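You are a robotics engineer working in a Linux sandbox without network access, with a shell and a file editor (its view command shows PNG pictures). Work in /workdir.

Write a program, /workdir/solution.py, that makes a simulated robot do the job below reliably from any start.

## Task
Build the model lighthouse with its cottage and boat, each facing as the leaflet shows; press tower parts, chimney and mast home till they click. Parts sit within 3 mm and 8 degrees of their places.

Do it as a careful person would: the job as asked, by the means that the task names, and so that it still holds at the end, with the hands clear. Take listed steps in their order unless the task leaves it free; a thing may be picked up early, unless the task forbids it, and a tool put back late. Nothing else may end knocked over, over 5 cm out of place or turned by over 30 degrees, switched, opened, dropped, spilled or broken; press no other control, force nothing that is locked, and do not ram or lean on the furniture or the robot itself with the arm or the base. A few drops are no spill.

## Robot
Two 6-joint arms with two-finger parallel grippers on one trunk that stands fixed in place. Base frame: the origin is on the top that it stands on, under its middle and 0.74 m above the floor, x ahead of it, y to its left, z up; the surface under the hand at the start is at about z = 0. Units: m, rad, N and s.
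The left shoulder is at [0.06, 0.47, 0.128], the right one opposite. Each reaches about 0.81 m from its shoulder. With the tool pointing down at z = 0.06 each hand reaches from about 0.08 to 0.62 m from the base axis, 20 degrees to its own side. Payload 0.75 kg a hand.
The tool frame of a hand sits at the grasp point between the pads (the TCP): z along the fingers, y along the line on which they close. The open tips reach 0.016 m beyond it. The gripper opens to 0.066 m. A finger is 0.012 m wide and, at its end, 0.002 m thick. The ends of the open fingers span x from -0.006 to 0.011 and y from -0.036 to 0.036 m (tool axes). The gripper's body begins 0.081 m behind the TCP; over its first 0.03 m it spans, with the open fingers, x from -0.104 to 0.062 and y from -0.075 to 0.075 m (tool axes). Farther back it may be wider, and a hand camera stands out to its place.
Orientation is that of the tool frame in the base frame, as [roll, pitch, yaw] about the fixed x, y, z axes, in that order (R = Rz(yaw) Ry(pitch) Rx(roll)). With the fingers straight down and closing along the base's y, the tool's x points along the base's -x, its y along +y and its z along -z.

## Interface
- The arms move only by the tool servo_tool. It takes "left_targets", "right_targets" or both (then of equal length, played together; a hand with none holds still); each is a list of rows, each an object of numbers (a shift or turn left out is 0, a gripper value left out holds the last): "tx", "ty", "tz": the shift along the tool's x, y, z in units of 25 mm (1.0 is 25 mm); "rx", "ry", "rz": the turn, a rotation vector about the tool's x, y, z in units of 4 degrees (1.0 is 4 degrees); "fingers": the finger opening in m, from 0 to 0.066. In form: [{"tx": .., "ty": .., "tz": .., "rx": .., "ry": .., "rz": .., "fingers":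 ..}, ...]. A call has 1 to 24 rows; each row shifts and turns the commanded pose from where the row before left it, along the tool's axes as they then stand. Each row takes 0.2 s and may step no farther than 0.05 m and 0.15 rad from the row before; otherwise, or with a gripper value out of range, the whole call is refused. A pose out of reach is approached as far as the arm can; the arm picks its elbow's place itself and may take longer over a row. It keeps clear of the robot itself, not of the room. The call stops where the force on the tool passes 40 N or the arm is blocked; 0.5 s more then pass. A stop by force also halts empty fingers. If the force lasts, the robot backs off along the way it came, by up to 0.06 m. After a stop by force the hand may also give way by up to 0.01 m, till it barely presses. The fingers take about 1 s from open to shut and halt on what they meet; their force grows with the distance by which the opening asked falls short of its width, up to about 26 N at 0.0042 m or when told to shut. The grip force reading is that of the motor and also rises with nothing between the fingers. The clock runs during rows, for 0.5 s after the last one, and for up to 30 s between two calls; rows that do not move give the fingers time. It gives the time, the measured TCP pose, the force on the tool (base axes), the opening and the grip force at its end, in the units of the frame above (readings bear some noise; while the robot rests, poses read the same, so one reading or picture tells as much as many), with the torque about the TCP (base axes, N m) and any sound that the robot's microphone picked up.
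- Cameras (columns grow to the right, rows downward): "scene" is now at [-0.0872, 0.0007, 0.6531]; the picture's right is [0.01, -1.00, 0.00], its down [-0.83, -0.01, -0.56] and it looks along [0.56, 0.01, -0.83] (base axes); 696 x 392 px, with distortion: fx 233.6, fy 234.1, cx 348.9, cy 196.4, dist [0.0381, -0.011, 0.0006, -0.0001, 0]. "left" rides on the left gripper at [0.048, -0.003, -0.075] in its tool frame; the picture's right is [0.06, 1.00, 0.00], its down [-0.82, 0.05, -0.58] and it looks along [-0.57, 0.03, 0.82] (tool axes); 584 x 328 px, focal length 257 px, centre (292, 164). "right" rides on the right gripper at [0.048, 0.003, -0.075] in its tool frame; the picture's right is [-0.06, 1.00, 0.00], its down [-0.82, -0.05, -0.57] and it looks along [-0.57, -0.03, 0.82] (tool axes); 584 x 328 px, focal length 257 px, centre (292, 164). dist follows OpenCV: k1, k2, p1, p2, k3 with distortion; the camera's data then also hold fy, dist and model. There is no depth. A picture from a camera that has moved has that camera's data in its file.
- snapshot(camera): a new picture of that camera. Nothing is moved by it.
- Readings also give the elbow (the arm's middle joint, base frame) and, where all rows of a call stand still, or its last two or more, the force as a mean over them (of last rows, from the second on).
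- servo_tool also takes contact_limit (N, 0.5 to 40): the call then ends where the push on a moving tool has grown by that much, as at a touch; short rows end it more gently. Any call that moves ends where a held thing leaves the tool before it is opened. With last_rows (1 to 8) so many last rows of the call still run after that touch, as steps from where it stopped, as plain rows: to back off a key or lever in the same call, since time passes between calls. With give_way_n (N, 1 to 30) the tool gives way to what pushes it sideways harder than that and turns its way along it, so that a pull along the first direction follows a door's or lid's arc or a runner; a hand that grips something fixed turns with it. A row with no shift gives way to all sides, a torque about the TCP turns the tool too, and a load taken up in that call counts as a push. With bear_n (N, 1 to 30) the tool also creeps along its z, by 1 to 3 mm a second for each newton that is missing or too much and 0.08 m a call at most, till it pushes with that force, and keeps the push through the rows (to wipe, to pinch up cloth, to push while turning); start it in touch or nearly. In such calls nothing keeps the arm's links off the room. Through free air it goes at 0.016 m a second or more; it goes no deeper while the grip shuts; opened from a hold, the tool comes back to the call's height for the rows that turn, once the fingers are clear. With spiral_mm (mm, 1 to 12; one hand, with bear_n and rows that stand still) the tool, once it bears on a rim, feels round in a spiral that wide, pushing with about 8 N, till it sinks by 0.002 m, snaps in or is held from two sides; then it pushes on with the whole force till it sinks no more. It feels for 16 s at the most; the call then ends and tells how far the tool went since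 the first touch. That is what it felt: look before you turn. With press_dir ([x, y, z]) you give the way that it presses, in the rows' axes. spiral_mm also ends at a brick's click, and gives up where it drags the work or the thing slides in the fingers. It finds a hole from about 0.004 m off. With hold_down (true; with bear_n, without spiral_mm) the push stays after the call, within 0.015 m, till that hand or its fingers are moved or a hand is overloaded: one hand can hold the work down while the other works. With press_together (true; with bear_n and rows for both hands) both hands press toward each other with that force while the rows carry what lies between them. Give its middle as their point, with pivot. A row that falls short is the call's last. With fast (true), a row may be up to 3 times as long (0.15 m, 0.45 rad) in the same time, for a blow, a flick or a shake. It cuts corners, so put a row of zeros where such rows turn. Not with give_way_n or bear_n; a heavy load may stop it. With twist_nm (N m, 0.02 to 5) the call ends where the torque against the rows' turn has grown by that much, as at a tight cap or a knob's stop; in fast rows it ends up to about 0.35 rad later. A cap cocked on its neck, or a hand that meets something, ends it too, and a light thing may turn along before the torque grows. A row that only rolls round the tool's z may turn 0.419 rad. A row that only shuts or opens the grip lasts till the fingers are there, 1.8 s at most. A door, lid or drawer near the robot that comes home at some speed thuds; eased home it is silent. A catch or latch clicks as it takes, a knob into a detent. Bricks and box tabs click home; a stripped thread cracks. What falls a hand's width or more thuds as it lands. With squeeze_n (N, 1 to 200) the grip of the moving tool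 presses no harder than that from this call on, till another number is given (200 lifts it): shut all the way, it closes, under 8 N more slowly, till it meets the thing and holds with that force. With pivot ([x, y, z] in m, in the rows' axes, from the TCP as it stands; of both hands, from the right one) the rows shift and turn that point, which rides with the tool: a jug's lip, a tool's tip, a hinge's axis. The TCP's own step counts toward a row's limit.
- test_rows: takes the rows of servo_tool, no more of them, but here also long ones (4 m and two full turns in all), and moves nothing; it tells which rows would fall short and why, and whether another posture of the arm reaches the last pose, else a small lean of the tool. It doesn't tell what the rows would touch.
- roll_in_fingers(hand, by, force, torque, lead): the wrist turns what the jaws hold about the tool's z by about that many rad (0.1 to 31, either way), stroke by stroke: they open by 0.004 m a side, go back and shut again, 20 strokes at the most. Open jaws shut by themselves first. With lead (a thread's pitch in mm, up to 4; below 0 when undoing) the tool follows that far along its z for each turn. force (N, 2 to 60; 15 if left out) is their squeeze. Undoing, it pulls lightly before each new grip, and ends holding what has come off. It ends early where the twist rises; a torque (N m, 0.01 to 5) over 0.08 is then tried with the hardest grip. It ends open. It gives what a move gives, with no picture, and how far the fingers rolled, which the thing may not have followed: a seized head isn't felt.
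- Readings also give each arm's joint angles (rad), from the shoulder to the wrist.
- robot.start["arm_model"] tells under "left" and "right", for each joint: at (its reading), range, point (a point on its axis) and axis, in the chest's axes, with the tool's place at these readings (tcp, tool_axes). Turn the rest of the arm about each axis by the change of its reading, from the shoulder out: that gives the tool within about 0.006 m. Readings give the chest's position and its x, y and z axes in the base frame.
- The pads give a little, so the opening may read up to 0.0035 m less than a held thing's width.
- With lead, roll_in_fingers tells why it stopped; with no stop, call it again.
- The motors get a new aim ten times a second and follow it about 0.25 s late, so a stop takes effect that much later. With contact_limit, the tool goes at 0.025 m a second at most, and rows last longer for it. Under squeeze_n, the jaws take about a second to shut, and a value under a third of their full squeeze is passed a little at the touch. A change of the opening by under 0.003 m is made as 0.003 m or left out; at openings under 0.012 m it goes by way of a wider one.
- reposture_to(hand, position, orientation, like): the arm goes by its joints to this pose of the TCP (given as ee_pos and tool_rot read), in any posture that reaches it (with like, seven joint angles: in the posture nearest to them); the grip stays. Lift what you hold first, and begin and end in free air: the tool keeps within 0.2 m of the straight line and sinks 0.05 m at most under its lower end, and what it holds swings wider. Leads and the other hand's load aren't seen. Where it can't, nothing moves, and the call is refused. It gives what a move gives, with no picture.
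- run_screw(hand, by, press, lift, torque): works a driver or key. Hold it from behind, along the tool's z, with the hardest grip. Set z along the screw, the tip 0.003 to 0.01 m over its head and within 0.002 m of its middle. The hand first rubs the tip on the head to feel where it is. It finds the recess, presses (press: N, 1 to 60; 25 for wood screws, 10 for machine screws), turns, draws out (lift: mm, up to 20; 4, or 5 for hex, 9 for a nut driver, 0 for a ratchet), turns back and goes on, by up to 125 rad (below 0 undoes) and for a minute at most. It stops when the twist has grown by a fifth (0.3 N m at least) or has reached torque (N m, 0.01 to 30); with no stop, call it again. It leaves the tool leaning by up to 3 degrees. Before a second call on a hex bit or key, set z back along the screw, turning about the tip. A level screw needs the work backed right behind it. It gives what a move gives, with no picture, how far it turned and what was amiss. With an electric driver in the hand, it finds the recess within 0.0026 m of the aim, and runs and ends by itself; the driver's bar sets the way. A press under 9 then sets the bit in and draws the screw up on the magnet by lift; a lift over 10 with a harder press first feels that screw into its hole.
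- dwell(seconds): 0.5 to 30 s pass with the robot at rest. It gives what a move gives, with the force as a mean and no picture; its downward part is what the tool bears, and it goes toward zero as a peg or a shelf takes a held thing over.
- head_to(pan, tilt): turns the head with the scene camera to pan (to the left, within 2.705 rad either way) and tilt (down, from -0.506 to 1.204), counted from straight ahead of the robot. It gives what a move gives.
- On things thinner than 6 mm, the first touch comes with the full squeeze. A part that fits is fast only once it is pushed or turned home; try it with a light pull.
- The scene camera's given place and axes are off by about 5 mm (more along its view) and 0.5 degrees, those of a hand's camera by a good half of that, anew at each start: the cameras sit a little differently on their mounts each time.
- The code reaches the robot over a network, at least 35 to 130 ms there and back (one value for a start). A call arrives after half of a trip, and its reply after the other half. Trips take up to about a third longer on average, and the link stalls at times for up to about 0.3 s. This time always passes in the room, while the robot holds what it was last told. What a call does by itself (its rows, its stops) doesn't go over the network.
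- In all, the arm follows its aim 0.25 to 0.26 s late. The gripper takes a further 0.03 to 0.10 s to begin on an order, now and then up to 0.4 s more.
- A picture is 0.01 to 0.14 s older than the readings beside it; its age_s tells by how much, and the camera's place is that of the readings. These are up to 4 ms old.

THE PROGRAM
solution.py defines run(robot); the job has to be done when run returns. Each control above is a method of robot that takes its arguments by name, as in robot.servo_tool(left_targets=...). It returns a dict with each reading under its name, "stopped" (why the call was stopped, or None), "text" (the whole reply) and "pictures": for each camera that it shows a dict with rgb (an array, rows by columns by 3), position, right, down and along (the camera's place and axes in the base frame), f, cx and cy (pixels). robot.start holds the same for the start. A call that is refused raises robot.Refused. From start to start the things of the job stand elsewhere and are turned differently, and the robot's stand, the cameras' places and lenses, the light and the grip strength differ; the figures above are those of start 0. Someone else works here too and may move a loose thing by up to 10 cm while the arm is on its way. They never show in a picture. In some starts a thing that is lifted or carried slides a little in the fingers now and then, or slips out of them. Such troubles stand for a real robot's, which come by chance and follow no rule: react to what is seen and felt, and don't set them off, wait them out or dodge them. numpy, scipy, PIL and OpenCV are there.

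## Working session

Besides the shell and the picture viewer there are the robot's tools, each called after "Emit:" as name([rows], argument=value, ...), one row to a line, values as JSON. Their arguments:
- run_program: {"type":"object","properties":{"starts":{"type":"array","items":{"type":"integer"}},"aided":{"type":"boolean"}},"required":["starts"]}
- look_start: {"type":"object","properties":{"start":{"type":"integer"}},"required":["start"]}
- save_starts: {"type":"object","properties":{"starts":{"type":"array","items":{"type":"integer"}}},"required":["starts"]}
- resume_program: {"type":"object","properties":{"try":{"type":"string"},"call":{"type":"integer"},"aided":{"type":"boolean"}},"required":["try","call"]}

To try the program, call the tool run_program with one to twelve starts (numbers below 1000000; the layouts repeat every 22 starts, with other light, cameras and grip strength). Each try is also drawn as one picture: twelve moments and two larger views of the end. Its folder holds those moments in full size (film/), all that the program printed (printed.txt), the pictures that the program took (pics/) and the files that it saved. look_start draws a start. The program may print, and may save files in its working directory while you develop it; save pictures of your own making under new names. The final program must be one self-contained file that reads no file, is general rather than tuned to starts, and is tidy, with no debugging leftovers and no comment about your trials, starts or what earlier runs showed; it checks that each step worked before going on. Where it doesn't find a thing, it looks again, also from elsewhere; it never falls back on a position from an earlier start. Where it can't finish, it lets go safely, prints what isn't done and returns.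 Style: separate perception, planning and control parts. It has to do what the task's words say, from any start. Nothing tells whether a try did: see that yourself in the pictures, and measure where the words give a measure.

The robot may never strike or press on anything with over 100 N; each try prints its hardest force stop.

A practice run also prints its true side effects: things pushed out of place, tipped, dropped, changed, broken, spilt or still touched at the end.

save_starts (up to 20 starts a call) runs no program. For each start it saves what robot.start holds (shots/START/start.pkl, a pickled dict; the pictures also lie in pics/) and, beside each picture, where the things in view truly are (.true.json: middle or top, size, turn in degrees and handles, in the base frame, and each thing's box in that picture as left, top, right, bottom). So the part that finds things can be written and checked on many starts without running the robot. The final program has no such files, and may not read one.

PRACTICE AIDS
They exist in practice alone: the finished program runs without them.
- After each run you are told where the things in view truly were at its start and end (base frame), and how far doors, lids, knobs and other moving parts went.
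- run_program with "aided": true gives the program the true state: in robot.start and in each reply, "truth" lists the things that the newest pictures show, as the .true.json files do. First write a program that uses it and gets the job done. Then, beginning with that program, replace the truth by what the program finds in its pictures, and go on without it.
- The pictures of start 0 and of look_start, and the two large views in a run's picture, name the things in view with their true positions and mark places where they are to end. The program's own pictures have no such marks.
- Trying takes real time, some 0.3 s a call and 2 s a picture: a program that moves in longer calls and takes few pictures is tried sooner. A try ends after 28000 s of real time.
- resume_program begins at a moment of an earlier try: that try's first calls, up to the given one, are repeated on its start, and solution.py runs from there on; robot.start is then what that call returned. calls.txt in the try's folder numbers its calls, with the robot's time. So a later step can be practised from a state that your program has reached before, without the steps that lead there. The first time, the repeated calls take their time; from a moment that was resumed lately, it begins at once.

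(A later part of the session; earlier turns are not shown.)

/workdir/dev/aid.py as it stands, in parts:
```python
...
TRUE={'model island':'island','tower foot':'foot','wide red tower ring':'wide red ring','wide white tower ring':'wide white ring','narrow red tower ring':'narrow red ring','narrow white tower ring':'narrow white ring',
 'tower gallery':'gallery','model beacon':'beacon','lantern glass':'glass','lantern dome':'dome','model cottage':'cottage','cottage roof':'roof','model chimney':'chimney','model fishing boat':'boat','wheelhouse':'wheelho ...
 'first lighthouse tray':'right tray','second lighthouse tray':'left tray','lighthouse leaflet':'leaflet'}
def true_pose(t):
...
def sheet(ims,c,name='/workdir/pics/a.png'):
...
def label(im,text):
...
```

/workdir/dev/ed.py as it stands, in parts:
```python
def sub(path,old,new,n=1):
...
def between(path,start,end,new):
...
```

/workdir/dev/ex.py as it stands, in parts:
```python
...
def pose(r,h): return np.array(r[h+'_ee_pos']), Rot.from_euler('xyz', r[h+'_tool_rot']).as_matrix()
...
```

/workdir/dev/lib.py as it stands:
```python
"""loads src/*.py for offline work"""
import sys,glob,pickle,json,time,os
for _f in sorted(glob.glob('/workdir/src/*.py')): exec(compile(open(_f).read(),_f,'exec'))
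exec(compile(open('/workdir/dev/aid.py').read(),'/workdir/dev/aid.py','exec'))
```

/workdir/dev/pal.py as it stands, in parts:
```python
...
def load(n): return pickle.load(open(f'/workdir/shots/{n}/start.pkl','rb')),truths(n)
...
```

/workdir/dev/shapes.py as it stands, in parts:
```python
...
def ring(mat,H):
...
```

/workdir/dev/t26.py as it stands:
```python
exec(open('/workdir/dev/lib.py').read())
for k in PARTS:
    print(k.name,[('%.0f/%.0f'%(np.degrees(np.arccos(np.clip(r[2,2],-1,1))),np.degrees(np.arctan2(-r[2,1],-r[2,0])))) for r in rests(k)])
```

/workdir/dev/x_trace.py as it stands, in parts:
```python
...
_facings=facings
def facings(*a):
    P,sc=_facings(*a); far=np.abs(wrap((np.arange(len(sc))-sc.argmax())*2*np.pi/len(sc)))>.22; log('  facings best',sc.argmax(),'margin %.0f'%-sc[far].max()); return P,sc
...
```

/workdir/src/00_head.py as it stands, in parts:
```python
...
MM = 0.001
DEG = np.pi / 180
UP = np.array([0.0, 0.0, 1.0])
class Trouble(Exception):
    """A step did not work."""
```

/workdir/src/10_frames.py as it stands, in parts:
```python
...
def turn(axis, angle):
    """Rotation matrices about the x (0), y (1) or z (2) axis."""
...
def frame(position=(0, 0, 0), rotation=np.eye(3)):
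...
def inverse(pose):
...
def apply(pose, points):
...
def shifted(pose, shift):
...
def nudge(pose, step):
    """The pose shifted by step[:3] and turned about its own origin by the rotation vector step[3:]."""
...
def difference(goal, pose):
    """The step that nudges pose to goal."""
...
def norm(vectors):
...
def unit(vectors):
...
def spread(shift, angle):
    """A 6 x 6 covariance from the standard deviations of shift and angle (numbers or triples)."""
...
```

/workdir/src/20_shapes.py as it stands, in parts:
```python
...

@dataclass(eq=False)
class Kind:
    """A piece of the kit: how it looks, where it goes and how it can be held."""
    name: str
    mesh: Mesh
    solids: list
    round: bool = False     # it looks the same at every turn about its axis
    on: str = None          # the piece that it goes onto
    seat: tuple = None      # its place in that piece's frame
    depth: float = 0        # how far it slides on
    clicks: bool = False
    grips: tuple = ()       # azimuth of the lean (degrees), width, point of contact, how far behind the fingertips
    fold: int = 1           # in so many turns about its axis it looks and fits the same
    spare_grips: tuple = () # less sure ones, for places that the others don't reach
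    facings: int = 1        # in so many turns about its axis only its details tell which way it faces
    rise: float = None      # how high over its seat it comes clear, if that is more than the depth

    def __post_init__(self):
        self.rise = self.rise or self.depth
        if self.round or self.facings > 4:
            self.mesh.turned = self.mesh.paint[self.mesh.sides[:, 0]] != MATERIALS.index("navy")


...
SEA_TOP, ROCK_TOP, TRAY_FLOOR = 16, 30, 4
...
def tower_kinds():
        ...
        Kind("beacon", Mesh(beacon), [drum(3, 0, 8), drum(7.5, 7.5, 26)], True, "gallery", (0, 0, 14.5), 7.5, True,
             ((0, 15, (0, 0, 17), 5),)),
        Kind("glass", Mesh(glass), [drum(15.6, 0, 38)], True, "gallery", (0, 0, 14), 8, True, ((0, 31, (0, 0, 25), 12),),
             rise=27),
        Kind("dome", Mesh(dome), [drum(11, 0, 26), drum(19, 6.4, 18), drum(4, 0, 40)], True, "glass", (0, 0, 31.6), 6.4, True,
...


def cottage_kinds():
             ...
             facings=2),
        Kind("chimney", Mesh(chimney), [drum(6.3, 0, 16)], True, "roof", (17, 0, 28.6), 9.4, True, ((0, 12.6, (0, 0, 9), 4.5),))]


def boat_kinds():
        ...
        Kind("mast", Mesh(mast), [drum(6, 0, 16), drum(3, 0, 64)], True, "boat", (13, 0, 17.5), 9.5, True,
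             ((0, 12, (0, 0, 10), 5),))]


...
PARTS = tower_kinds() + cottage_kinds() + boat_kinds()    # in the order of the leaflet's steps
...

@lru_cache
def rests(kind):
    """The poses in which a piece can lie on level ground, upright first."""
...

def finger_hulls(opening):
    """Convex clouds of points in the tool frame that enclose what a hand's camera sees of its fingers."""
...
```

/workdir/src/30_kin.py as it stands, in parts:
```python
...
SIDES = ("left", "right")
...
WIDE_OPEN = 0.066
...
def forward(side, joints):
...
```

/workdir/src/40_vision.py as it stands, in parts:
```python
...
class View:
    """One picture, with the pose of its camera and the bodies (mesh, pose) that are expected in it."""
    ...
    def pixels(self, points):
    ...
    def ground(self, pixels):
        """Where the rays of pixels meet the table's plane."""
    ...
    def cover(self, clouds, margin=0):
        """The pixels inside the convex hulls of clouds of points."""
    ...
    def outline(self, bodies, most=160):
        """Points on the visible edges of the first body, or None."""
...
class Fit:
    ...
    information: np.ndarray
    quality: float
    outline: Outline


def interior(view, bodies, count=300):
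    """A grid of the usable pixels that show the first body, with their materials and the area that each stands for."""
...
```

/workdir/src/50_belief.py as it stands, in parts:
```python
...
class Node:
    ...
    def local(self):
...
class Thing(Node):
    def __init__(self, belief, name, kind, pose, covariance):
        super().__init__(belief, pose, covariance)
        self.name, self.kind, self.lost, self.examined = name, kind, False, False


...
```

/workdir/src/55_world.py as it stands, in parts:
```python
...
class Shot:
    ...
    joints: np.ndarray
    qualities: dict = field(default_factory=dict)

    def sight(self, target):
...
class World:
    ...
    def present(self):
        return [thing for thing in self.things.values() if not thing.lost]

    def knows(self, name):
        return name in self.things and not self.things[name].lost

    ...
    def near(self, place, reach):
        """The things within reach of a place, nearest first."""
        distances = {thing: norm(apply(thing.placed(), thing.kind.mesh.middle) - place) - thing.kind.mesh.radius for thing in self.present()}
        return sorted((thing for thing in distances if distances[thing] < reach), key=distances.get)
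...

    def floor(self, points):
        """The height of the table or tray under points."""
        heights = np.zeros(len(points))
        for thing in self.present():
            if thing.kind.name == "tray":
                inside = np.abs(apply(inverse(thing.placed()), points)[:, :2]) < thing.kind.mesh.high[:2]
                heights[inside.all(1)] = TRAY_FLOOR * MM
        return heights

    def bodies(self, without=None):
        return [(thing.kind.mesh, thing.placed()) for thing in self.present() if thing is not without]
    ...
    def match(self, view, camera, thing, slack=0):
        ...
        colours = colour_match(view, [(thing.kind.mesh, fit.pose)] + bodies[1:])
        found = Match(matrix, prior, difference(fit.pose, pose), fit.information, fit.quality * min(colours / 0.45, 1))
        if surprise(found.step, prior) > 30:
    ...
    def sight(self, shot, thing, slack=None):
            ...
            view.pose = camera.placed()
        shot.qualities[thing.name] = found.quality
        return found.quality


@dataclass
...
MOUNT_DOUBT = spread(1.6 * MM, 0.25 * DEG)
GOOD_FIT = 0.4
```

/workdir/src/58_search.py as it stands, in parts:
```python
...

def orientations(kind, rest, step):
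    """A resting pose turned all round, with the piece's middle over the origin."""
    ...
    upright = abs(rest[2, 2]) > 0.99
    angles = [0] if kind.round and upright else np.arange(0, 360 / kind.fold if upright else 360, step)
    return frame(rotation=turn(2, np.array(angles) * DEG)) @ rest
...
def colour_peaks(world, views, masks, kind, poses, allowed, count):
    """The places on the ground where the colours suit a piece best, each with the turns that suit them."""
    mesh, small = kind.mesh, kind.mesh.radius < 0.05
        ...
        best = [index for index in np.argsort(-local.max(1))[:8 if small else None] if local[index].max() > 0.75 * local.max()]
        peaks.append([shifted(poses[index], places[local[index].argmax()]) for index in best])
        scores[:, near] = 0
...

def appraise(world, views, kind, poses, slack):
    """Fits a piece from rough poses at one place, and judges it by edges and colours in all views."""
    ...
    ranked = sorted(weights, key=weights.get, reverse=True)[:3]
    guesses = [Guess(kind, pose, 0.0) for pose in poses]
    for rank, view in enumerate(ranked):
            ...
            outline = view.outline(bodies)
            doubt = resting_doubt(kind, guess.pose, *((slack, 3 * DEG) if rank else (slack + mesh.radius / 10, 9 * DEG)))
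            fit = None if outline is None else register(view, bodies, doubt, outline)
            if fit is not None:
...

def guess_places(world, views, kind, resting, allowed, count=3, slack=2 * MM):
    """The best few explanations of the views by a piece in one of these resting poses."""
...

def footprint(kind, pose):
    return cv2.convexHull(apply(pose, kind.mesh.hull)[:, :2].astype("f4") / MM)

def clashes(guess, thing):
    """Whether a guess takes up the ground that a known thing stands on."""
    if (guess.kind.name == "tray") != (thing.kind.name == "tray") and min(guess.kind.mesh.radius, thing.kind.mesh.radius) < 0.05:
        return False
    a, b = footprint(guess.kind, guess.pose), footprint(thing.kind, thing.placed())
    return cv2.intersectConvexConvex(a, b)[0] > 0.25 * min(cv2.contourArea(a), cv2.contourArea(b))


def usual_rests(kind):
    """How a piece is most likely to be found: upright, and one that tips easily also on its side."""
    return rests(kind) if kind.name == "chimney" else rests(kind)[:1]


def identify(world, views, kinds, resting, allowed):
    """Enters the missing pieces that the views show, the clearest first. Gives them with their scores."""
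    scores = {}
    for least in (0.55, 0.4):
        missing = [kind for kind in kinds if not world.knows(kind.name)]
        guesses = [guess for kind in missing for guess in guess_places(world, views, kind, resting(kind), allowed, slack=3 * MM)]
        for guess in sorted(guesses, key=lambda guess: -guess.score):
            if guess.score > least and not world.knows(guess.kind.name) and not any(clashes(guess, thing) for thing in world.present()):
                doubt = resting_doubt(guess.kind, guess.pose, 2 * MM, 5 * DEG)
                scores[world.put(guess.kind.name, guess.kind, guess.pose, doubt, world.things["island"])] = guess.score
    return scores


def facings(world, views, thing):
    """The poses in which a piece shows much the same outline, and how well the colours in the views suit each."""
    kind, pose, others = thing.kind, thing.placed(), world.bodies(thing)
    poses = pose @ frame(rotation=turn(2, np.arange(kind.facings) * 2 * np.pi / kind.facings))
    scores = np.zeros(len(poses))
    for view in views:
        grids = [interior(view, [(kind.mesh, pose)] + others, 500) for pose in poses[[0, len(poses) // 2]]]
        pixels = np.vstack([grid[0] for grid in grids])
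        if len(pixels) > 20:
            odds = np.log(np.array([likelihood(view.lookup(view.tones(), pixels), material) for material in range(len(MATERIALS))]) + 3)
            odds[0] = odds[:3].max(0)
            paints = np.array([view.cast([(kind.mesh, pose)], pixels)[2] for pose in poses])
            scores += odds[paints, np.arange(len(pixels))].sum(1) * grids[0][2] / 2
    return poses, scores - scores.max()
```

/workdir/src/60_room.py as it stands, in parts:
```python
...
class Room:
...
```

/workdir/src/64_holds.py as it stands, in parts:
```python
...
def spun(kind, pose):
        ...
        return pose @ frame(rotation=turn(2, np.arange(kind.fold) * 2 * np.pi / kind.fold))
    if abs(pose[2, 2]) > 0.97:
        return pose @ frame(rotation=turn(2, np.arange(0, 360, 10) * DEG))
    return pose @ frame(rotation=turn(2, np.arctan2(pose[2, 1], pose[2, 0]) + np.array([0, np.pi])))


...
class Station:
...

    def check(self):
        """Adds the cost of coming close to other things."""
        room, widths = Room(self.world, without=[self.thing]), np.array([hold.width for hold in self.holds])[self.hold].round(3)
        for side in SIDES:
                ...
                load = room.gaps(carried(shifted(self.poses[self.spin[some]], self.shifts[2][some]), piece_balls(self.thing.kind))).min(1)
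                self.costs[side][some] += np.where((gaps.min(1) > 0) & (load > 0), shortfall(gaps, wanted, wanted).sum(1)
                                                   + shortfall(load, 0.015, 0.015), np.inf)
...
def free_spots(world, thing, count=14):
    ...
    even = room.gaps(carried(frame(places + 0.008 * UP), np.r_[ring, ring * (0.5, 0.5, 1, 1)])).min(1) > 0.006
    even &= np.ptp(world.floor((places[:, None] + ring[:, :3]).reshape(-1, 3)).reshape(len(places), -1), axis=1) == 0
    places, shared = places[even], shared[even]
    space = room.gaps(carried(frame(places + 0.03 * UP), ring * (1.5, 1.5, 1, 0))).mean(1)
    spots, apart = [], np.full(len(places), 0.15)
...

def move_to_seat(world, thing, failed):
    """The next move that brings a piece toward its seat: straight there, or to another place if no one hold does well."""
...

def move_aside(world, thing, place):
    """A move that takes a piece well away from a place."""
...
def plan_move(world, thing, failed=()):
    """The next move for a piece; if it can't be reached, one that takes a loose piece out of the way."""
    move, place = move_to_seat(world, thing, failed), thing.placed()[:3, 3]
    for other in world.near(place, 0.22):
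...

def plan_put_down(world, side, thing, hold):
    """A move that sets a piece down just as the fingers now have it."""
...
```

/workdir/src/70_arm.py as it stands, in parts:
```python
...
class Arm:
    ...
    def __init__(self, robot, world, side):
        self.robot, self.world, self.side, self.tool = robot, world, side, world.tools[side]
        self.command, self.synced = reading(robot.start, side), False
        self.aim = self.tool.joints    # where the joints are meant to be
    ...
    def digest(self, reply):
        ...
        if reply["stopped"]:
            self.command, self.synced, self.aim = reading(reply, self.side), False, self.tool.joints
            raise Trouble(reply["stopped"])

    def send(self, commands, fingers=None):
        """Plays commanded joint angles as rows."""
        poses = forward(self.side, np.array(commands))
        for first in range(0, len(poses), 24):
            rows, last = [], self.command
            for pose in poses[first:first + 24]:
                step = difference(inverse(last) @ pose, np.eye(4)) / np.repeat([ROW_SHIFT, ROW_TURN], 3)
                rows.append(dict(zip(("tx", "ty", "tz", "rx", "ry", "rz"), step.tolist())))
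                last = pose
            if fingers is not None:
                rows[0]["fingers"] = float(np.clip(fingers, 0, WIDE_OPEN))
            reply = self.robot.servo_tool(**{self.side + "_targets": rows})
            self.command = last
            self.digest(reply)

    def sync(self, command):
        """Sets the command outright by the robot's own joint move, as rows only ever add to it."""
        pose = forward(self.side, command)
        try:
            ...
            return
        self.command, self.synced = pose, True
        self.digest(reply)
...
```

```bash
cd /workdir && cat > /tmp/e1.py <<'EOF'
from ed import *
between('20','@lru_cache\ndef rests(kind):','def finger_hulls','''def lying(kind, down):
    """The pose of a piece on the ground with this direction of its own pointing down."""
    rotation = turn(1, np.arccos(np.clip(-down[2], -1, 1))) @ turn(2, -np.arctan2(down[1], down[0]))
    return frame(-UP * (kind.mesh.hull @ rotation[2]).min(), rotation)


def distinct(kind, downs, angle):
    """Those of the directions that lie at least an angle apart, allowing for the piece's symmetry."""
    kept = []
    for down in downs:
        if kind.lathed:
            down = np.array([np.hypot(*down[:2]), 0, -abs(down[2]) if kind.reversible else down[2]])
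        alike = turn(2, np.arange(kind.fold) * 2 * np.pi / kind.fold) @ down
        if not kept or (alike @ np.transpose(kept)).max() < np.cos(angle):
            kept.append(down)
    return kept


@lru_cache
def rests(kind):
    """The poses in which a piece lies firmly on level ground, upright first."""
    hull = ConvexHull(kind.mesh.hull)
    cones = kind.mesh.hull[hull.simplices] - kind.mesh.middle
    volumes = np.abs(np.linalg.det(cones))
    points = kind.mesh.hull - kind.mesh.middle - volumes @ cones.sum(1) / 4 / volumes.sum()
    rocked = turn(2, np.arange(12) * 30 * DEG) @ turn(1, 16 * DEG) @ -UP
    downs = sorted(hull.equations[:, :3], key=lambda down: (points @ down).max())
    firm = [down for down in downs
            if (points @ (rocked @ lying(kind, down)[:3, :3]).T).max(0).min() > (points @ down).max() - 0.1 * MM]
    return [lying(kind, down) for down in distinct(kind, [-UP] + firm, 25 * DEG)]


@lru_cache
def tumbles(kind):
    """Poses with every side down, as a piece has that leans on something."""
    heights = np.linspace(-1, 1, 400)
    downs = turn(2, np.arange(400) * 2.4)[:, :, 0] * np.sqrt(1 - heights ** 2)[:, None] + np.outer(heights, UP)
    return [shifted(lying(kind, down), UP * lift) for down in distinct(kind, downs, (15 if kind.lathed else 26) * DEG)
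            for lift in (0, 7 * MM)]


''')
sub('20','''    rise: float = None      # how high over its seat it comes clear, if that is more than the depth

    def __post_init__(self):
        self.rise = self.rise or self.depth
        if self.round or self.facings > 4:''','''    rise: float = None      # how high over its seat it comes clear, if that is more than the depth
    reversible: bool = False    # both its ends are alike
    stand: str = None       # what it comes standing in

    def __post_init__(self):
        self.rise, self.lathed = self.rise or self.depth, self.round or self.facings > 4
        if self.lathed:''')
sub('20','''((0, 15, (0, 0, 17), 5),)),''','''((0, 15, (0, 0, 17), 5),), stand="holder"),''')
sub('20','''             rise=27),''','''             rise=27, reversible=True),''')
sub('20','''9.4, True, ((0, 12.6, (0, 0, 9), 4.5),))]''','''9.4, True, ((0, 12.6, (0, 0, 9), 4.5),),
             reversible=True)]''')
sub('20','''((0, 12, (0, 0, 10), 5),))]''','''((0, 12, (0, 0, 10), 5),), stand="peg")]''')
EOF
PYTHONPATH=dev python3 /tmp/e1.py; cat >> dev/t26.py <<'EOF'
print([len(tumbles(k)) for k in PARTS])
EOF
python3 dev/t26.py; python3 dev/t22.py 2>&1 | cut -c1-200 | head -30
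```

```text
foot ['0/-180', '180/-0', '94/-0', '145/-0']
wide red ring ['0/-180', '180/-0', '94/-0', '142/-0']
wide white ring ['0/-180', '94/-0', '180/-0', '141/-0']
narrow red ring ['0/-180', '94/-0', '137/-0', '180/-0']
narrow white ring ['0/-180', '93/-0', '180/-0']
gallery ['0/-180', '180/-0']
beacon ['0/-180', '90/-0', '180/-0']
glass ['0/-180', '90/-0']
dome ['0/-180', '125/-0']
cottage ['0/-180', '90/90', '90/-90', '180/-180', '144/-90', '144/90', '90/-0', '90/-180']
roof ['0/-180', '121/-90', '121/90', '160/169', '90/-0', '90/-180']
chimney ['0/-180', '90/-0']
boat ['0/-180', '143/90', '143/-90', '90/-90', '90/90', '176/180', '90/180']
wheelhouse ['0/-180', '180/-0', '86/-0']
mast ['0/-180', '94/-0']
[24, 24, 24, 24, 24, 24, 24, 12, 24, 86, 86, 12, 86, 30, 24]
 0 isl [ 0.52 -0.01]   90 | tw R0.59 co L0.62 bo L0.65 | chim [0.689 0.08  0.007] L0.74 axis-vs-radial  160 tilt 90 | max 0.63 mast
 1 isl [0.51 0.  ]   94 | tw R0.59 co L0.60 bo L0.63 | chim [0.385 0.084 0.007] L0.50 axis-vs-radial   62 tilt 90 | max 0.64 wide white ring
 2 isl [ 0.51 -0.05]   85 | tw R0.55 co R0.61 bo L0.68 | chim [0.593 0.114 0.011] L0.64 axis-vs-radial  161 tilt 90 | max 0.66 mast
 3 isl [ 0.52 -0.01]   86 | tw R0.59 co L0.62 bo L0.66 | chim [0.424 0.212 0.011] L0.45 axis-vs-radial   61 tilt 90 | max 0.63 mast
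 4 isl [ 0.45 -0.05]  -93 | tw L0.61 co R0.58 bo R0.50 | chim [0.711 0.06  0.007] L0.77 axis-vs-radial  147 tilt 90 | max 0.66 mast
 5 isl [ 0.52 -0.01]   90 | tw R0.59 co L0.62 bo L0.65 | chim [0.626 0.057 0.007] L0.70 axis-vs-radial  168 tilt 90 | max 0.64 mast
 6 isl [0.52 0.04]   90 | tw R0.63 co L0.59 bo L0.62 | chim [0.41  0.089 0.007] L0.52 axis-vs-radial   98 tilt 90 | max 0.65 wide white ring
 7 isl [ 0.49 -0.  ]   96 | tw R0.58 co L0.60 bo L0.62 | chim [0.397 0.165 0.01 ] L0.45 axis-vs-radial   58 tilt 90 | max 0.64 wide white ring
 8 isl [ 0.5  -0.03]  179 | tw R0.66 co R0.58 bo L0.59 | chim [0.535 0.081 0.007] L0.61 axis-vs-radial  -22 tilt 90 | max 0.66 mast
 9 isl [ 0.52 -0.02]   14 | tw R0.60 co L0.65 bo R0.68 | chim [0.608 0.114 0.007] L0.65 axis-vs-radial -114 tilt 90 | max 0.64 mast
10 isl [ 0.52 -0.03]   92 | tw R0.58 co R0.63 bo L0.66 | chim [0.663 0.051 0.007] L0.73 axis-vs-radial  100 tilt 90 | max 0.64 wide white ring
11 isl [ 0.52 -0.02]   87 | tw R0.59 co L0.63 bo L0.66 | chim [0.4   0.11  0.007] L0.49 axis-vs-radial   36 tilt 90 | max 0.64 wheelhouse
12 isl [ 0.52 -0.01]   90 | tw R0.59 co L0.62 bo L0.65 | chim [0.509 0.221 0.011] L0.51 axis-vs-radial   19 tilt 90 | max 0.64 mast
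13 isl [0.5 0. ]  -18 | tw L0.58 co L0.65 bo R0.64 | chim [0.666 0.164 0.011] L0.68 axis-vs-radial  -57 tilt 90 | max 0.64 mast
14 isl [ 0.52 -0.02]   94 | tw R0.59 co L0.63 bo L0.66 | chim [0.389 0.074 0.007] L0.52 axis-vs-radial  -13 tilt 90 | max 0.64 wide white ring
15 isl [ 0.57 -0.06]   90 | tw R0.60 co R0.65 bo L0.72 | chim [0.567 0.085 0.007] L0.64 axis-vs-radial  -94 tilt 90 | max 0.70 mast
16 isl [ 0.5  -0.06]   96 | tw R0.55 co R0.59 bo L0.66 | chim [0.452 0.139 0.011] L0.51 axis-vs-radial   47 tilt 90 | max 0.77 cottage
17 isl [ 0.44 -0.05]  -93 | tw L0.60 co R0.57 bo R0.49 | chim [0.669 0.045 0.007] L0.74 axis-vs-radial  -58 tilt 90 | max 0.66 mast
18 isl [0.51 0.04]  159 | tw R0.69 co L0.61 bo L0.55 | chim [0.494 0.183 0.006] L0.52 axis-vs-radial -158 tilt 90 | max 0.63 wide white ring
19 isl [ 0.52 -0.02]   82 | tw R0.58 co L0.63 bo L0.67 | chim [0.701 0.093 0.007] L0.74 axis-vs-radial   89 tilt 90 | max 0.64 wheelhouse
20 isl [ 0.53 -0.  ]   12 | tw L0.61 co L0.65 bo R0.69 | chim [0.565 0.167 0.007] L0.59 axis-vs-radial  -13 tilt 90 | max 0.66 wide white ring
21 isl [0.49 0.  ]   94 | tw R0.58 co L0.60 bo L0.62 | chim [0.679 0.029 0.007] L0.76 axis-vs-radial  129 tilt 90 | max 0.70 cottage
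```

```bash
cd /workdir && grep -n "examine" runs/022_start0/log.txt | head; sed -n 1,60p runs/022_start0/log.txt | cut -c1-170
```

```text
21:== 38 examine chimney
29:  examined True  err[1.1 0.9 -1.0] tilt 90/90
30:== 46 examine gallery
35:  examined True  err[-0.8 -1.6 0.8] tilt 0/0
36:== 51 examine glass
40:  examined True  err[-0.8 -1.8 0.7] tilt 0/0
42:== 54 examine foot
54:  examined True  err[-0.6 -1.8 0.8] yaw -0 tilt 0/0
    5 travel e[-2.6 -0.1 4.6] lag -3 -17 -1 1 -5 -4 F 9 0 7 op 66.0 
    8 travel e[-3.2 0.0 4.3] lag 1 -15 -4 0 -4 -3 F 7 0 5 op 66.0 
    12 travel e[0.1 0.9 -0.0] lag 1 -13 -1 0 -5 3 F 4 -4 4 op 66.0 
  look 13 l islan 0.85 st 0.82 
    15 travel e[-1.1 0.5 0.4] lag -2 -10 -6 6 -3 -4 F -8 4 -1 op 66.0 
  look 16 l islan 0.87 st 0.80 
    18 travel e[-2.4 4.6 -2.0] lag 3 -28 -10 0 3 4 F 9 -0 -1 op 66.0 
  look 19 l ft 0.83 islan 0.88 st 0.82 
    22 travel e[-0.8 0.7 0.4] lag 1 -6 -13 -5 3 2 F -9 8 -5 op 66.0 
  look 23 l ft 0.89 
    25 travel e[-2.3 -0.2 3.5] lag 0 -17 -5 2 0 0 F 7 -1 5 op 66.0 
    27 travel e[-1.6 -2.3 -0.5] lag 3 -5 -17 0 0 -2 F -11 -10 -2 op 66.0 
  look 28 r islan 0.81 ft 0.89 st 0.98 
    30 travel e[-1.8 -0.8 -0.5] lag -2 -6 -16 6 1 0 F -14 -9 -2 op 66.0 
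  look 31 r islan 0.84 ft 0.79 
    33 travel e[-1.8 -2.1 -3.3] lag 0 -32 -8 -5 5 3 F 11 1 -1 op 66.0 
  look 34 r st 0.74 islan 0.80 ft 0.90 
    37 travel e[1.2 -0.6 0.1] lag 4 -30 -1 -4 -2 6 F 11 11 4 op 66.0 
  look 38 r st 0.86 
  identified wwr 0.74 chimney 0.73 dome 0.73 nrr 0.70 wrr 0.69 nwr 0.69 mast 0.69 wheelhouse 0.68 foot 0.67 roof 0.66 boat 0.59 beacon 0.58 cottage 0.71 gallery 0.47 glas
== 38 examine chimney
    40 travel e[-3.9 1.4 4.2] lag -2 -14 -5 0 -6 -6 F -0 1 -1 op 66.0 
    42 travel e[-0.7 -3.4 -1.6] lag 0 -16 -1 2 -7 -1 F -14 9 -2 op 66.0 
  look 43 l ft 0.97  err[-0.0 0.4 -0.9] tilt 90/90
  identified chimney 0.78
    45 travel e[-0.9 0.4 -4.6] lag -2 -8 -14 2 1 -1 F -19 7 -1 op 66.0 
  look 46 l ft 0.97 mast 0.87  err[1.3 1.8 -0.9] tilt 90/90
  identified chimney 0.79
  examined True  err[1.1 0.9 -1.0] tilt 90/90
== 46 examine gallery
    48 travel e[-4.6 1.7 3.5] lag -2 -18 0 0 -3 -2 F 8 -0 5 op 66.0 
    50 travel e[0.1 -0.9 0.7] lag 1 -6 1 2 -9 -8 F 2 -0 4 op 66.0 
  look 51 r st 0.89 glass 0.69 wrr 0.81 nrr 0.83  err[-1.4 -2.3 0.1] tilt 0/0
  identified gallery 0.66
  examined True  err[-0.8 -1.6 0.8] tilt 0/0
== 51 examine glass
    53 travel e[-1.5 0.2 0.9] lag 3 -2 -16 2 6 0 F -8 -3 -1 op 66.0 
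  look 54 r islan 0.76 st 0.84 foot 0.81 galle 0.60 nrr 0.81 wrr 0.88 dome 0.83  err[-0.1 -1.5 0.1] tilt 0/0
  identified glass 0.69
  examined True  err[-0.8 -1.8 0.7] tilt 0/0
== 54 search []
== 54 examine foot
    56 travel e[-0.3 -1.6 0.6] lag 4 -6 -11 -4 1 6 F -7 -5 -2 op 66.0 
  look 57 r islan 0.80 st 0.87 glass 0.71 dome 0.84 nrr 0.96  err[-0.2 -1.6 0.2] yaw 0 tilt 0/0
  identified foot 0.77
  facings best 0 margin -0
    60 travel e[0.2 -0.2 -0.4] lag -2 -10 -10 7 5 -5 F -10 -4 -0 op 66.0 
  look 61 r st 0.90 glass 0.87 galle 0.66  err[-0.8 -1.7 0.8] yaw 163 tilt 0/0
  identified foot 0.70
  facings best 47 margin 108
    65 travel e[1.2 0.6 -1.0] lag 3 -35 3 -6 -4 9 F 9 11 -1 op 66.0 
  look 66 r st 0.95 glass 0.58 nrr 0.76 galle 0.70  err[-0.3 -2.0 1.0] yaw -0 tilt 0/0
  facings best 0 margin 575
  examined True  err[-0.6 -1.8 0.8] yaw -0 tilt 0/0
== 66 pick foot right exact w56 lean 20 at [ 0.446 -0.238  0.03 ] q [ 0.57  0.31  1.91  0.04  0.58 -0.34]
    67 grip e[1.2 0.6 -1.0] lag 3 -35 3 -6 -4 9 F 8 11 -3 op 66.0 
    70 travel e[-0.9 0.7 1.5] lag -2 -24 -4 -1 -2 -1 F 10 6 -2 op 66.0 
  look 71 r islan 0.85 st 0.94 dome 0.90 nrr 0.85 foot 0.79  err[-0.9 -1.9 0.9] yaw -0 tilt 0/0
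    72 creep e[0.3 -1.0 0.9] lag 0 -4 -5 1 0 -1 F -1 -0 4 op 66.0 
    73 creep e[1.4 -0.4 1.7] lag 0 -3 -3 2 1 -6 F 1 0 4 op 66.0 
```

```bash
cd /workdir && ls runs/022_start0/pics | sed -n 1,60p | tr '\n' ' '; python3 - <<'EOF'
import cv2,glob,numpy as np
fs=[f for f in sorted(glob.glob('/workdir/runs/022_start0/pics/*.png')) if '043' in f or '046' in f]
print(fs)
ims=[cv2.resize(cv2.imread(f)[::-1,::-1][130:250,232:352],None,fx=5,fy=5,interpolation=cv2.INTER_CUBIC) for f in fs]
if ims: cv2.imwrite('/workdir/pics/a.png',np.hstack(ims))
EOF
```

```text
000_left.json 000_left.png 000_right.json 000_right.png 000_scene.json 000_scene.png 002_scene.json 002_scene.png 012_scene.json 012_scene.png 016_left.json 016_left.png 020_left.json 020_left.png 023_left.json 023_left.png 028_left.json 028_left.png 035_right.json 035_right.png 039_right.json 039_right.png 042_right.json 042_right.png 047_right.json 047_right.png 054_left.json 054_left.png 057_left.json 057_left.png 063_right.json 063_right.png 067_right.json 067_right.png 070_right.json 070_right.png 075_right.json 075_right.png 082_right.json 082_right.png 088_right.json 088_right.png 091_right.json 091_right.png 096_right.json 096_right.png 101_right.json 101_right.png 112_right.json 112_right.png 116_right.json 116_right.png 121_right.json 121_right.png 125_right.json 125_right.png 140_right.json 140_right.png 144_right.json 144_right.png []
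```

```bash
cd /workdir && python3 - <<'EOF'
import cv2,glob,numpy as np
fs=['/workdir/runs/022_start0/pics/054_left.png','/workdir/runs/022_start0/pics/057_left.png']
ims=[cv2.resize(cv2.imread(f)[::-1,::-1][160:260,242:342],None,fx=5,fy=5,interpolation=cv2.INTER_CUBIC) for f in fs]
cv2.imwrite('/workdir/pics/a.png',np.hstack(ims))
EOF
```

```text
(no output)
```

View /workdir/pics/a.png

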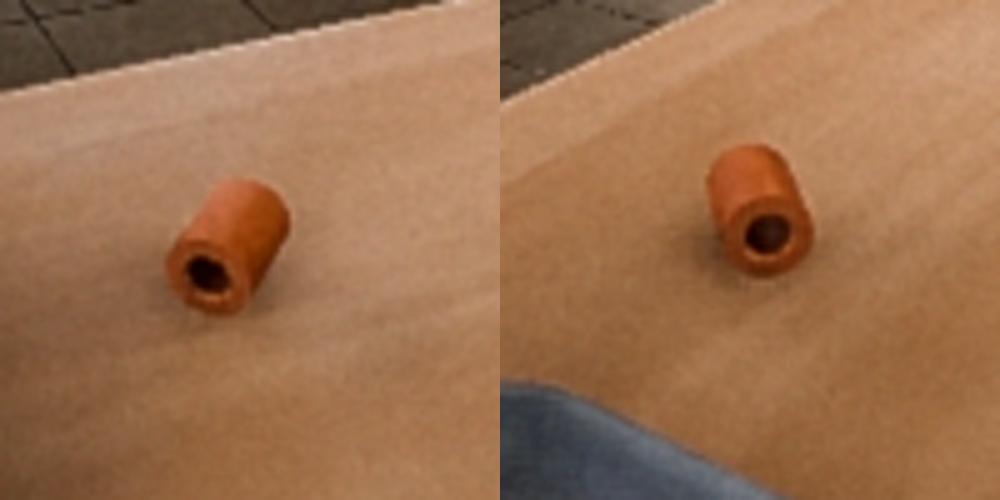

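```bash
cd /workdir && cat dev/replay.py; cat > dev/t27.py <<'EOF'
exec(open('/workdir/dev/lib.py').read())
out=[]
for n in range(22):
    s=pickle.load(open(f'/workdir/shots/{n}/start.pkl','rb'))
    T={}
    for f in glob.glob(f'/workdir/shots/{n}/pics/*.true.json'):
        j=json.load(open(f))
        for t in (j if isinstance(j,list) else j.get('things',[])):
            if t['name'] in TRUE: T[TRUE[t['name']]]=t
    if 'chimney' not in T: continue
    P=true_pose(T['chimney']); c=np.array(T['chimney']['centre'])
    for side in SIDES:
        v=View(s['pictures'][side]); px=v.pixels(c[None])[0]; d=v.pose[:3,3]-c
        if (px>20).all() and (px<v.size-20).all():
            dot=unit(d)@P[:3,2]
            x,y=px.astype(int); im=s['pictures'][side]['rgb'][y-20:y+20,x-20:x+20,::-1][::-1,::-1]
            out.append((dot,label(cv2.resize(im,None,fx=4,fy=4,interpolation=cv2.INTER_CUBIC),'%d %.2f'%(n,dot))))
out.sort(key=lambda a:a[0]); sheet([o[1] for o in out],7)
EOF
python3 dev/t27.py
```

```text
from lib import *
exec(open('/workdir/dev/x_spy.py').read())
class Replay:
    """plays a log back to the same code (calls must come in the same order)"""
    class Refused(Exception): pass
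    def __init__(s,run):
        s.start,s.log=pickle.load(open(glob.glob(f'/workdir/runs/{run}/log.pkl')[0],'rb')); s.i=0
    def __getattr__(s,name):
        def call(**kw):
            if s.i>=len(s.log): raise EOFError
            n,_,r=s.log[s.i]; assert n==name,(s.i,n,name); s.i+=1
            if r is None: raise s.Refused()
            return r
        return call
def surveyed(run):
    """world and shots after the survey, rebuilt from a log whatever the order of its calls"""
    R=Replay(run); w=World(R.start); scenes=[]; shots=[]; T={TRUE[t['name']]:t for r in [R.start]+[r for _,_,r in R.log if r] for t in r.get('truth') or [] if t['name'] in TRUE}
    S=Scout(None,w,None)
    for n,kw,r in R.log:
        if r is None: continue
        if n!='snapshot':
            for s in SIDES: w.tools[s].note(joints_in(r,s)); w.openings[s]=r[s+'_opening']
        elif kw['camera']=='scene':
            v=View(r['pictures']['scene']); scenes.append(v)
            if not w.knows('leaflet'): S.spot(v,KINDS['leaflet'],['leaflet'],lambda p:p[:,0]<.45); continue
            if not w.knows('island'): S.spot(v,KINDS['island'],['island'],in_workspace)
            S.spot(v,KINDS['tray'],['first tray','second tray'],lambda p:w.ground.firm(p,.05)); w.ground.survey(v,w.present(),w.things['island'].placed()[:3,3])
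        else:
            sh=w.take(r['pictures'][kw['camera']],kw['camera']); shots.append(sh)
            for t in w.present():
                if t.kind.name in('island','tray'): w.sight(sh,t)
    return w,shots,scenes,T
def ground_picture(w,v):
    g=w.ground; P=np.pad(np.moveaxis(np.indices(g.shape),0,-1)*g.CELL+g.low,((0,0),(0,0),(0,1))); im=v.colours(v.pixels(P))[...,::-1].astype('u1').copy()
    im[(g.inland>0)&(g.inland<.008)]=(0,255,0); im[(g.room>0)&(g.room<.008)]=(0,0,255)
    for t in w.present():
        c=cv2.convexHull(np.array(g.cells(apply(t.placed(),t.kind.mesh.hull))).T[:,::-1].astype('i4')); cv2.polylines(im,[c],True,(255,255,0))
    return np.ascontiguousarray(im[::-1,::-1])
if __name__=='__main__':
    w,shots,scenes,T=surveyed(sys.argv[1])
    sheet([draw(s.view,w.bodies(),s=1) for s in shots]+[cv2.resize(ground_picture(w,scenes[-1]),None,fx=1.43,fy=1.43)],3)
def cached(run):
    f=f'/tmp/sv_{run}.pkl'
    if not os.path.exists(f):
        d=surveyed(run)
        for v in [s.view for s in d[1]]+d[2]: v.maps={}
        pickle.dump(d,open(f,'wb'))
    d=pickle.load(open(f,'rb'))
    for t in d[0].things.values(): t.kind=KINDS[t.kind.name]
    return d
RUNS=[os.path.basename(r) for r in sorted(glob.glob('/workdir/runs/01[678]_*'),key=lambda r:int(r.split('start')[1]))]
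```

View /workdir/pics/a.png

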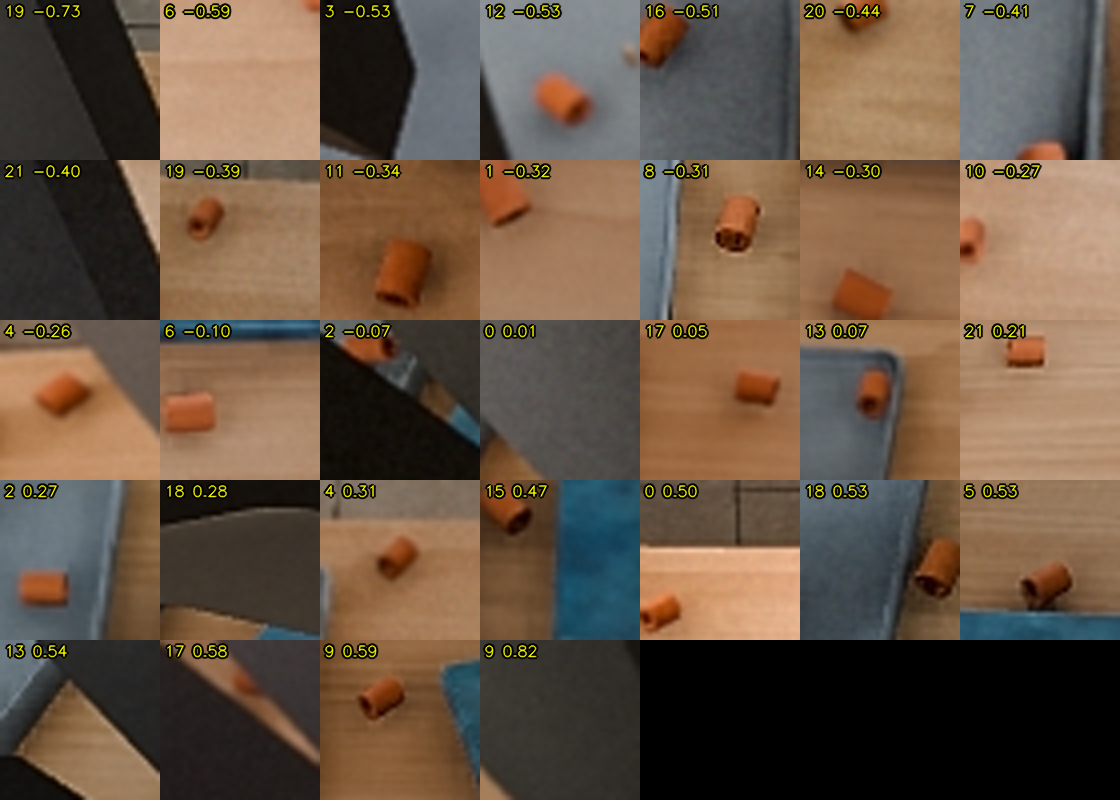

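```bash
cd /workdir && cat > /tmp/e2.py <<'EOF'
from ed import *
# ---------------- belief / world
sub('50','''        self.name, self.kind, self.lost, self.examined = name, kind, False, False
''','''        self.name, self.kind = name, kind
        self.lost = False        # it isn't where it was
        self.examined = False    # how it lies and faces has been seen from close by
        self.home = False        # it has been seen to sit in its place

    def known(self):
        return not self.lost and (not isinstance(self.parent, Thing) or self.parent.known())

    def middle(self):
        return apply(self.placed(), self.kind.mesh.middle)

    def upright(self):
        return self.placed()[2, 2] > 0.97
''')
sub('55','''if not thing.lost]

    def knows(self, name):
        return name in self.things and not self.things[name].lost''','''if thing.known()]

    def knows(self, name):
        return name in self.things and self.things[name].known()''')
sub('55','''norm(apply(thing.placed(), thing.kind.mesh.middle) - place)''','''norm(thing.middle() - place)''')
between('55','    def floor(self, points):','    def bodies(','''    def floor(self, points):
        """The height of the table, tray or island under points."""
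        heights = np.zeros(len(points))
        for thing in self.present():
            for pose, half, _ in thing.kind.solids if thing.kind.name in ("tray", "island") else ():
                inside = (np.abs(apply(inverse(thing.placed() @ pose), points)[:, :2]) < half[:2]).all(1)
                heights = np.maximum(heights, (pose[2, 3] + half[2]) * inside * (half[:2].min() > 0.02))
        return heights

''')
sub('55','''    qualities: dict = field(default_factory=dict)
''','''    qualities: dict = field(default_factory=dict)    # of the fit of each thing
    absent: list = field(default_factory=list)       # the things that should show plainly, but don't
''')
sub('55','''fit.quality * min(colours / 0.45, 1))''','''fit.quality * min(colours / 0.45, 1),
                     outline.share)''')
sub('55','''    quality: float


def surprise''','''    quality: float
    share: float                # how much of the thing's edges is in sight


def surprise''')
sub('55','''        shot.qualities[thing.name] = found.quality
''','''        shot.qualities[thing.name] = found.quality
        if found.quality < POOR_FIT and found.share > 0.45:
            shot.absent.append(thing)
''')
sub('55','GOOD_FIT = 0.4','GOOD_FIT, POOR_FIT = 0.4, 0.25')
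# ---------------- search
between('58','@dataclass(eq=False)\nclass Guess:','def orientations','''@dataclass(eq=False)
class Guess:
    kind: Kind
    pose: np.ndarray
    score: float
    level: bool = True    # it lies on level ground

    def doubt(self, shift, angle):
        return resting_doubt(self.kind, self.pose, shift, angle) if self.level else spread(shift + MM, angle)


def resting_doubt(kind, pose, shift, angle):
    """The covariance of a pose on level ground."""
    spins = kind.round and abs(pose[2, 2]) > 0.99
    return spread((shift, shift, 0.4 * MM), (0.15 * DEG, 0.15 * DEG, 0.1 * DEG if spins else angle))


''')
sub('58','''    angles = [0] if kind.round and upright else np.arange(0, 360 / kind.fold if upright else 360, step)''',
'''    angles = [0] if kind.round and upright else np.arange(0, 360 / (kind.fold if upright else 1 + kind.reversible), step)''')
sub('58','''        peaks.append([shifted(poses[index], places[local[index].argmax()]) for index in best])''','''        peaks.append((local.max(), [shifted(poses[index], places[local[index].argmax()]) for index in best]))''')
sub('58','''each with the turns that suit them."""''','''each as a score and the poses that suit it."""''')
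sub('58','def appraise(world, views, kind, poses, slack):','def appraise(world, views, kind, poses, level):')
sub('58','guesses = [Guess(kind, pose, 0.0) for pose in poses]','guesses = [Guess(kind, pose, 0.0, level) for pose in poses]')
sub('58','''            doubt = resting_doubt(kind, guess.pose, *((slack, 3 * DEG) if rank else (slack + mesh.radius / 10, 9 * DEG)))
''','''            doubt = guess.doubt(3 * MM, 3 * DEG) if rank else guess.doubt(3 * MM + mesh.radius / 10, 9 * DEG)
''')
between('58','def guess_places(','def footprint','''def guess_places(world, views, kind, resting, allowed, count=3, level=True):
    """The best few explanations of the views by a piece in one of these resting poses."""
    grounds = ("tray", "island") if kind.name in world.things else ("tray",)
    known = [apply(thing.placed(), thing.kind.mesh.hull) for thing in world.present() if thing.kind.name not in grounds]
    masks = [view.usable & ~view.cover(known) for view in views]
    peaks = [peak for rest in resting for peak in colour_peaks(world, views, masks, kind, orientations(kind, rest, 20), allowed, count)]
    guesses = [appraise(world, views, kind, poses, level) for _, poses in sorted(peaks, key=lambda peak: -peak[0])[:14]]
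    return sorted(guesses, key=lambda guess: -guess.score)


''')
between('58','def clashes(','def facings','''def clashes(guess, thing):
    """Whether a guess takes up the room that a known thing stands in."""
    if thing.kind.name in ("tray", "island") and guess.kind.on:
        return False
    a, b = footprint(guess.kind, guess.pose), footprint(thing.kind, thing.placed())
    return cv2.intersectConvexConvex(a, b)[0] > 0.3 * min(cv2.contourArea(a), cv2.contourArea(b)) and (
        thing.parent is None and thing.kind.name != guess.kind.stand and bool(thing.kind.on) == bool(guess.kind.on))


def first_rests(kind):
    """How a piece is laid out at first: upright, and one that tips easily also on its side."""
    return [shifted(rests(kind)[0], UP * 3 * MM * (kind.stand == "holder"))] + rests(kind)[1:] * (kind.name == "chimney")


def enter(world, guess):
    return world.put(guess.kind.name, guess.kind, guess.pose, guess.doubt(2 * MM, 5 * DEG), world.things["island"])


def identify(world, views, resting, allowed, thresholds):
    """Enters the missing pieces that the views show, the clearest first. Gives them with their scores."""
    scores = {}
    for least in thresholds:
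        guesses = [guess for kind in PARTS if not world.knows(kind.name)
                   for guess in guess_places(world, views, kind, resting(kind), lambda places: allowed(kind, places))]
        for guess in sorted(guesses, key=lambda guess: -guess.score):
            if guess.score > least and not world.knows(guess.kind.name) and not any(clashes(guess, thing) for thing in world.present()):
                scores[enter(world, guess)] = guess.score
    return scores


def recognise(world, views, thing, place):
    """Settles from close views how a piece lies at a place, trying the likely ways first. It is lost if it isn't there."""
    kind, thing.lost, best = thing.kind, True, Guess(thing.kind, None, 0.42)
    ways = [(first_rests(kind), True), (rests(kind), True), (tumbles(kind), False)]
    for resting, level in ways if len(views) > 1 else ways[:1]:
        guesses = guess_places(world, views, kind, resting, lambda places: norm((places - place)[:, :2]) < 0.03, 2, level)
        if guesses and guesses[0].score > best.score + 0.03:
            best = guesses[0]
        if best.score > 0.68:
            break
    if best.pose is not None:
        enter(world, best)
    return best.score


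''')
# ---------------- holds
sub('64','''    if abs(pose[2, 2]) > 0.97:
        return pose @ frame(rotation=turn(2, np.arange(0, 360, 10) * DEG))
    return pose @ frame(rotation=turn(2, np.arctan2(pose[2, 1], pose[2, 0]) + np.array([0, np.pi])))
''','''    angles = np.arange(0, 360, 10) * DEG if abs(pose[2, 2]) > 0.97 else np.arctan2(pose[2, 1], pose[2, 0]) + np.array([0, np.pi])
    poses = pose @ frame(rotation=turn(2, angles))
    if kind.reversible and pose[2, 2] < 0.97:
        return np.r_[poses, poses @ frame(2 * kind.mesh.middle, turn(1, np.pi))]
    return poses
''')
sub('64','''    def check(self):
        """Adds the cost of coming close to other things."""''','''    def check(self, least=0.0):
        """Adds the cost of coming close to other things; gaps under the least aren't allowed."""''')
sub('64','np.where((gaps.min(1) > 0) & (load > 0),','np.where((gaps.min(1) > least) & (load > 0),')
sub('64','''        room, widths = Room(self.world, without=[self.thing]),''','''        room, widths = Room(self.world, without=[self.thing]),''')
sub('64','''    even &= np.ptp(world.floor((places[:, None] + ring[:, :3]).reshape(-1, 3)).reshape(len(places), -1), axis=1) == 0
''','''    even &= np.ptp(world.floor((places[:, None] + ring[:, :3]).reshape(-1, 3)).reshape(len(places), -1), axis=1) == 0
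    even &= places[:, 2] < SEA_TOP * MM / 2
''')
between('64','def move_to_seat(','def move_aside','''def stable_rests(kind):
    """The resting poses in which a piece can be left; the beacon stands upright only in its holder."""
    return rests(kind)[1:2] if kind.stand == "holder" else [
        rest for rest in rests(kind) if (np.abs(np.abs(rest[2, :3]).max() - 1) < 0.01 and not (kind.lathed and rest[2, 2] < -0.9))]


def move_to_seat(world, thing, failed):
    """The next move that brings a piece toward its seat: straight there, or to another place if no one hold does well.

    A piece whose facing matters is first stood up, so that it can be seen.
    """
    kind, pose, holds = thing.kind, thing.placed(), exact_holds(thing.kind)

    def goals():
        if kind.facings > 1 and not thing.upright():
            return spare_stations(world, thing, holds, rests(kind)[:1])
        return [Station(world, thing, holds, world.seat(kind), True)]

    cost, move = first_move(Station(world, thing, holds, pose), [], goals(), shunned(holds, failed))
    if cost < 2 * REGRASP + 3:
        return move
    holds, resting = holds + pinches(kind, pose), stable_rests(kind)
    ways = spare_stations(world, thing, holds, resting[:1] if thing.upright() else resting)
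    return first_move(Station(world, thing, holds, pose), ways, goals(), shunned(holds, failed))[1]


''')
sub('64','''    move, place = move_to_seat(world, thing, failed), thing.placed()[:3, 3]''','''    move, place = move_to_seat(world, thing, failed), thing.middle()''')
between('64','def plan_put_down(',None,'''def plan_onward(world, move, seat):
    """The rest of a move, with the piece just as the fingers now have it: to its seat if wanted and possible, else to the ground."""
    thing, side = move.thing, move.side
    hold = Hold(inverse(thing.pose), move.hold.contact, move.hold.width, True, 0)
    for resting in [None] * seat + [stable_rests(thing.kind)[:1], rests(thing.kind), [thing.placed()]]:
        stations = [Station(world, thing, [hold], world.seat(thing.kind), True)] if resting is None else spare_stations(
            world, thing, [hold], [lying(thing.kind, -rest[2, :3]) for rest in resting])
        for station in stations:
            station.check(-3 * MM)
        best = min(stations, key=lambda station: station.costs[side].min(initial=np.inf), default=None)
        if best and np.isfinite(best.costs[side].min(initial=np.inf)):
            return Move(thing, side, hold, move.source, best.pose_for(side, 0), best.fitting)
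    raise Trouble(f"there is no place to put the {thing.name} down")
''')
# ---------------- arm
between('70','    def send(self, commands','    def sync(','''    def send(self, commands, fingers=None):
        """Plays commanded joint angles as rows."""
        poses = [self.command]
        for pose in forward(self.side, np.array(commands)):
            last, step = poses[-1], difference(pose, poses[-1])
            count = int(max(norm(step[:3]) / 0.048, norm(step[3:]) / 0.145)) + 1
            poses += [nudge(last, step * share) for share in np.arange(1, count + 1) / count]
        for first in range(0, len(poses) - 1, 24):
            batch = poses[first:first + 25]
            steps = [difference(inverse(last) @ pose, np.eye(4)) / np.repeat([ROW_SHIFT, ROW_TURN], 3) for last, pose in zip(batch, batch[1:])]
            rows = [dict(zip(("tx", "ty", "tz", "rx", "ry", "rz"), step.tolist())) for step in steps]
            if fingers is not None:
                rows[0]["fingers"] = float(np.clip(fingers, 0, WIDE_OPEN))
            reply = self.robot.servo_tool(**{self.side + "_targets": rows})
            self.command = batch[-1]
            self.digest(reply)

''')
sub('70','self.command, self.synced = reading(robot.start, side), False','self.command = reading(robot.start, side)')
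sub('70','self.command, self.synced, self.aim = reading(reply, self.side), False, self.tool.joints','self.command, self.aim = reading(reply, self.side), self.tool.joints')
sub('70','self.command, self.synced = pose, True','self.command = pose')
EOF
PYTHONPATH=dev python3 /tmp/e2.py; grep -n "synced" -r src
```

```text
(no output)
```

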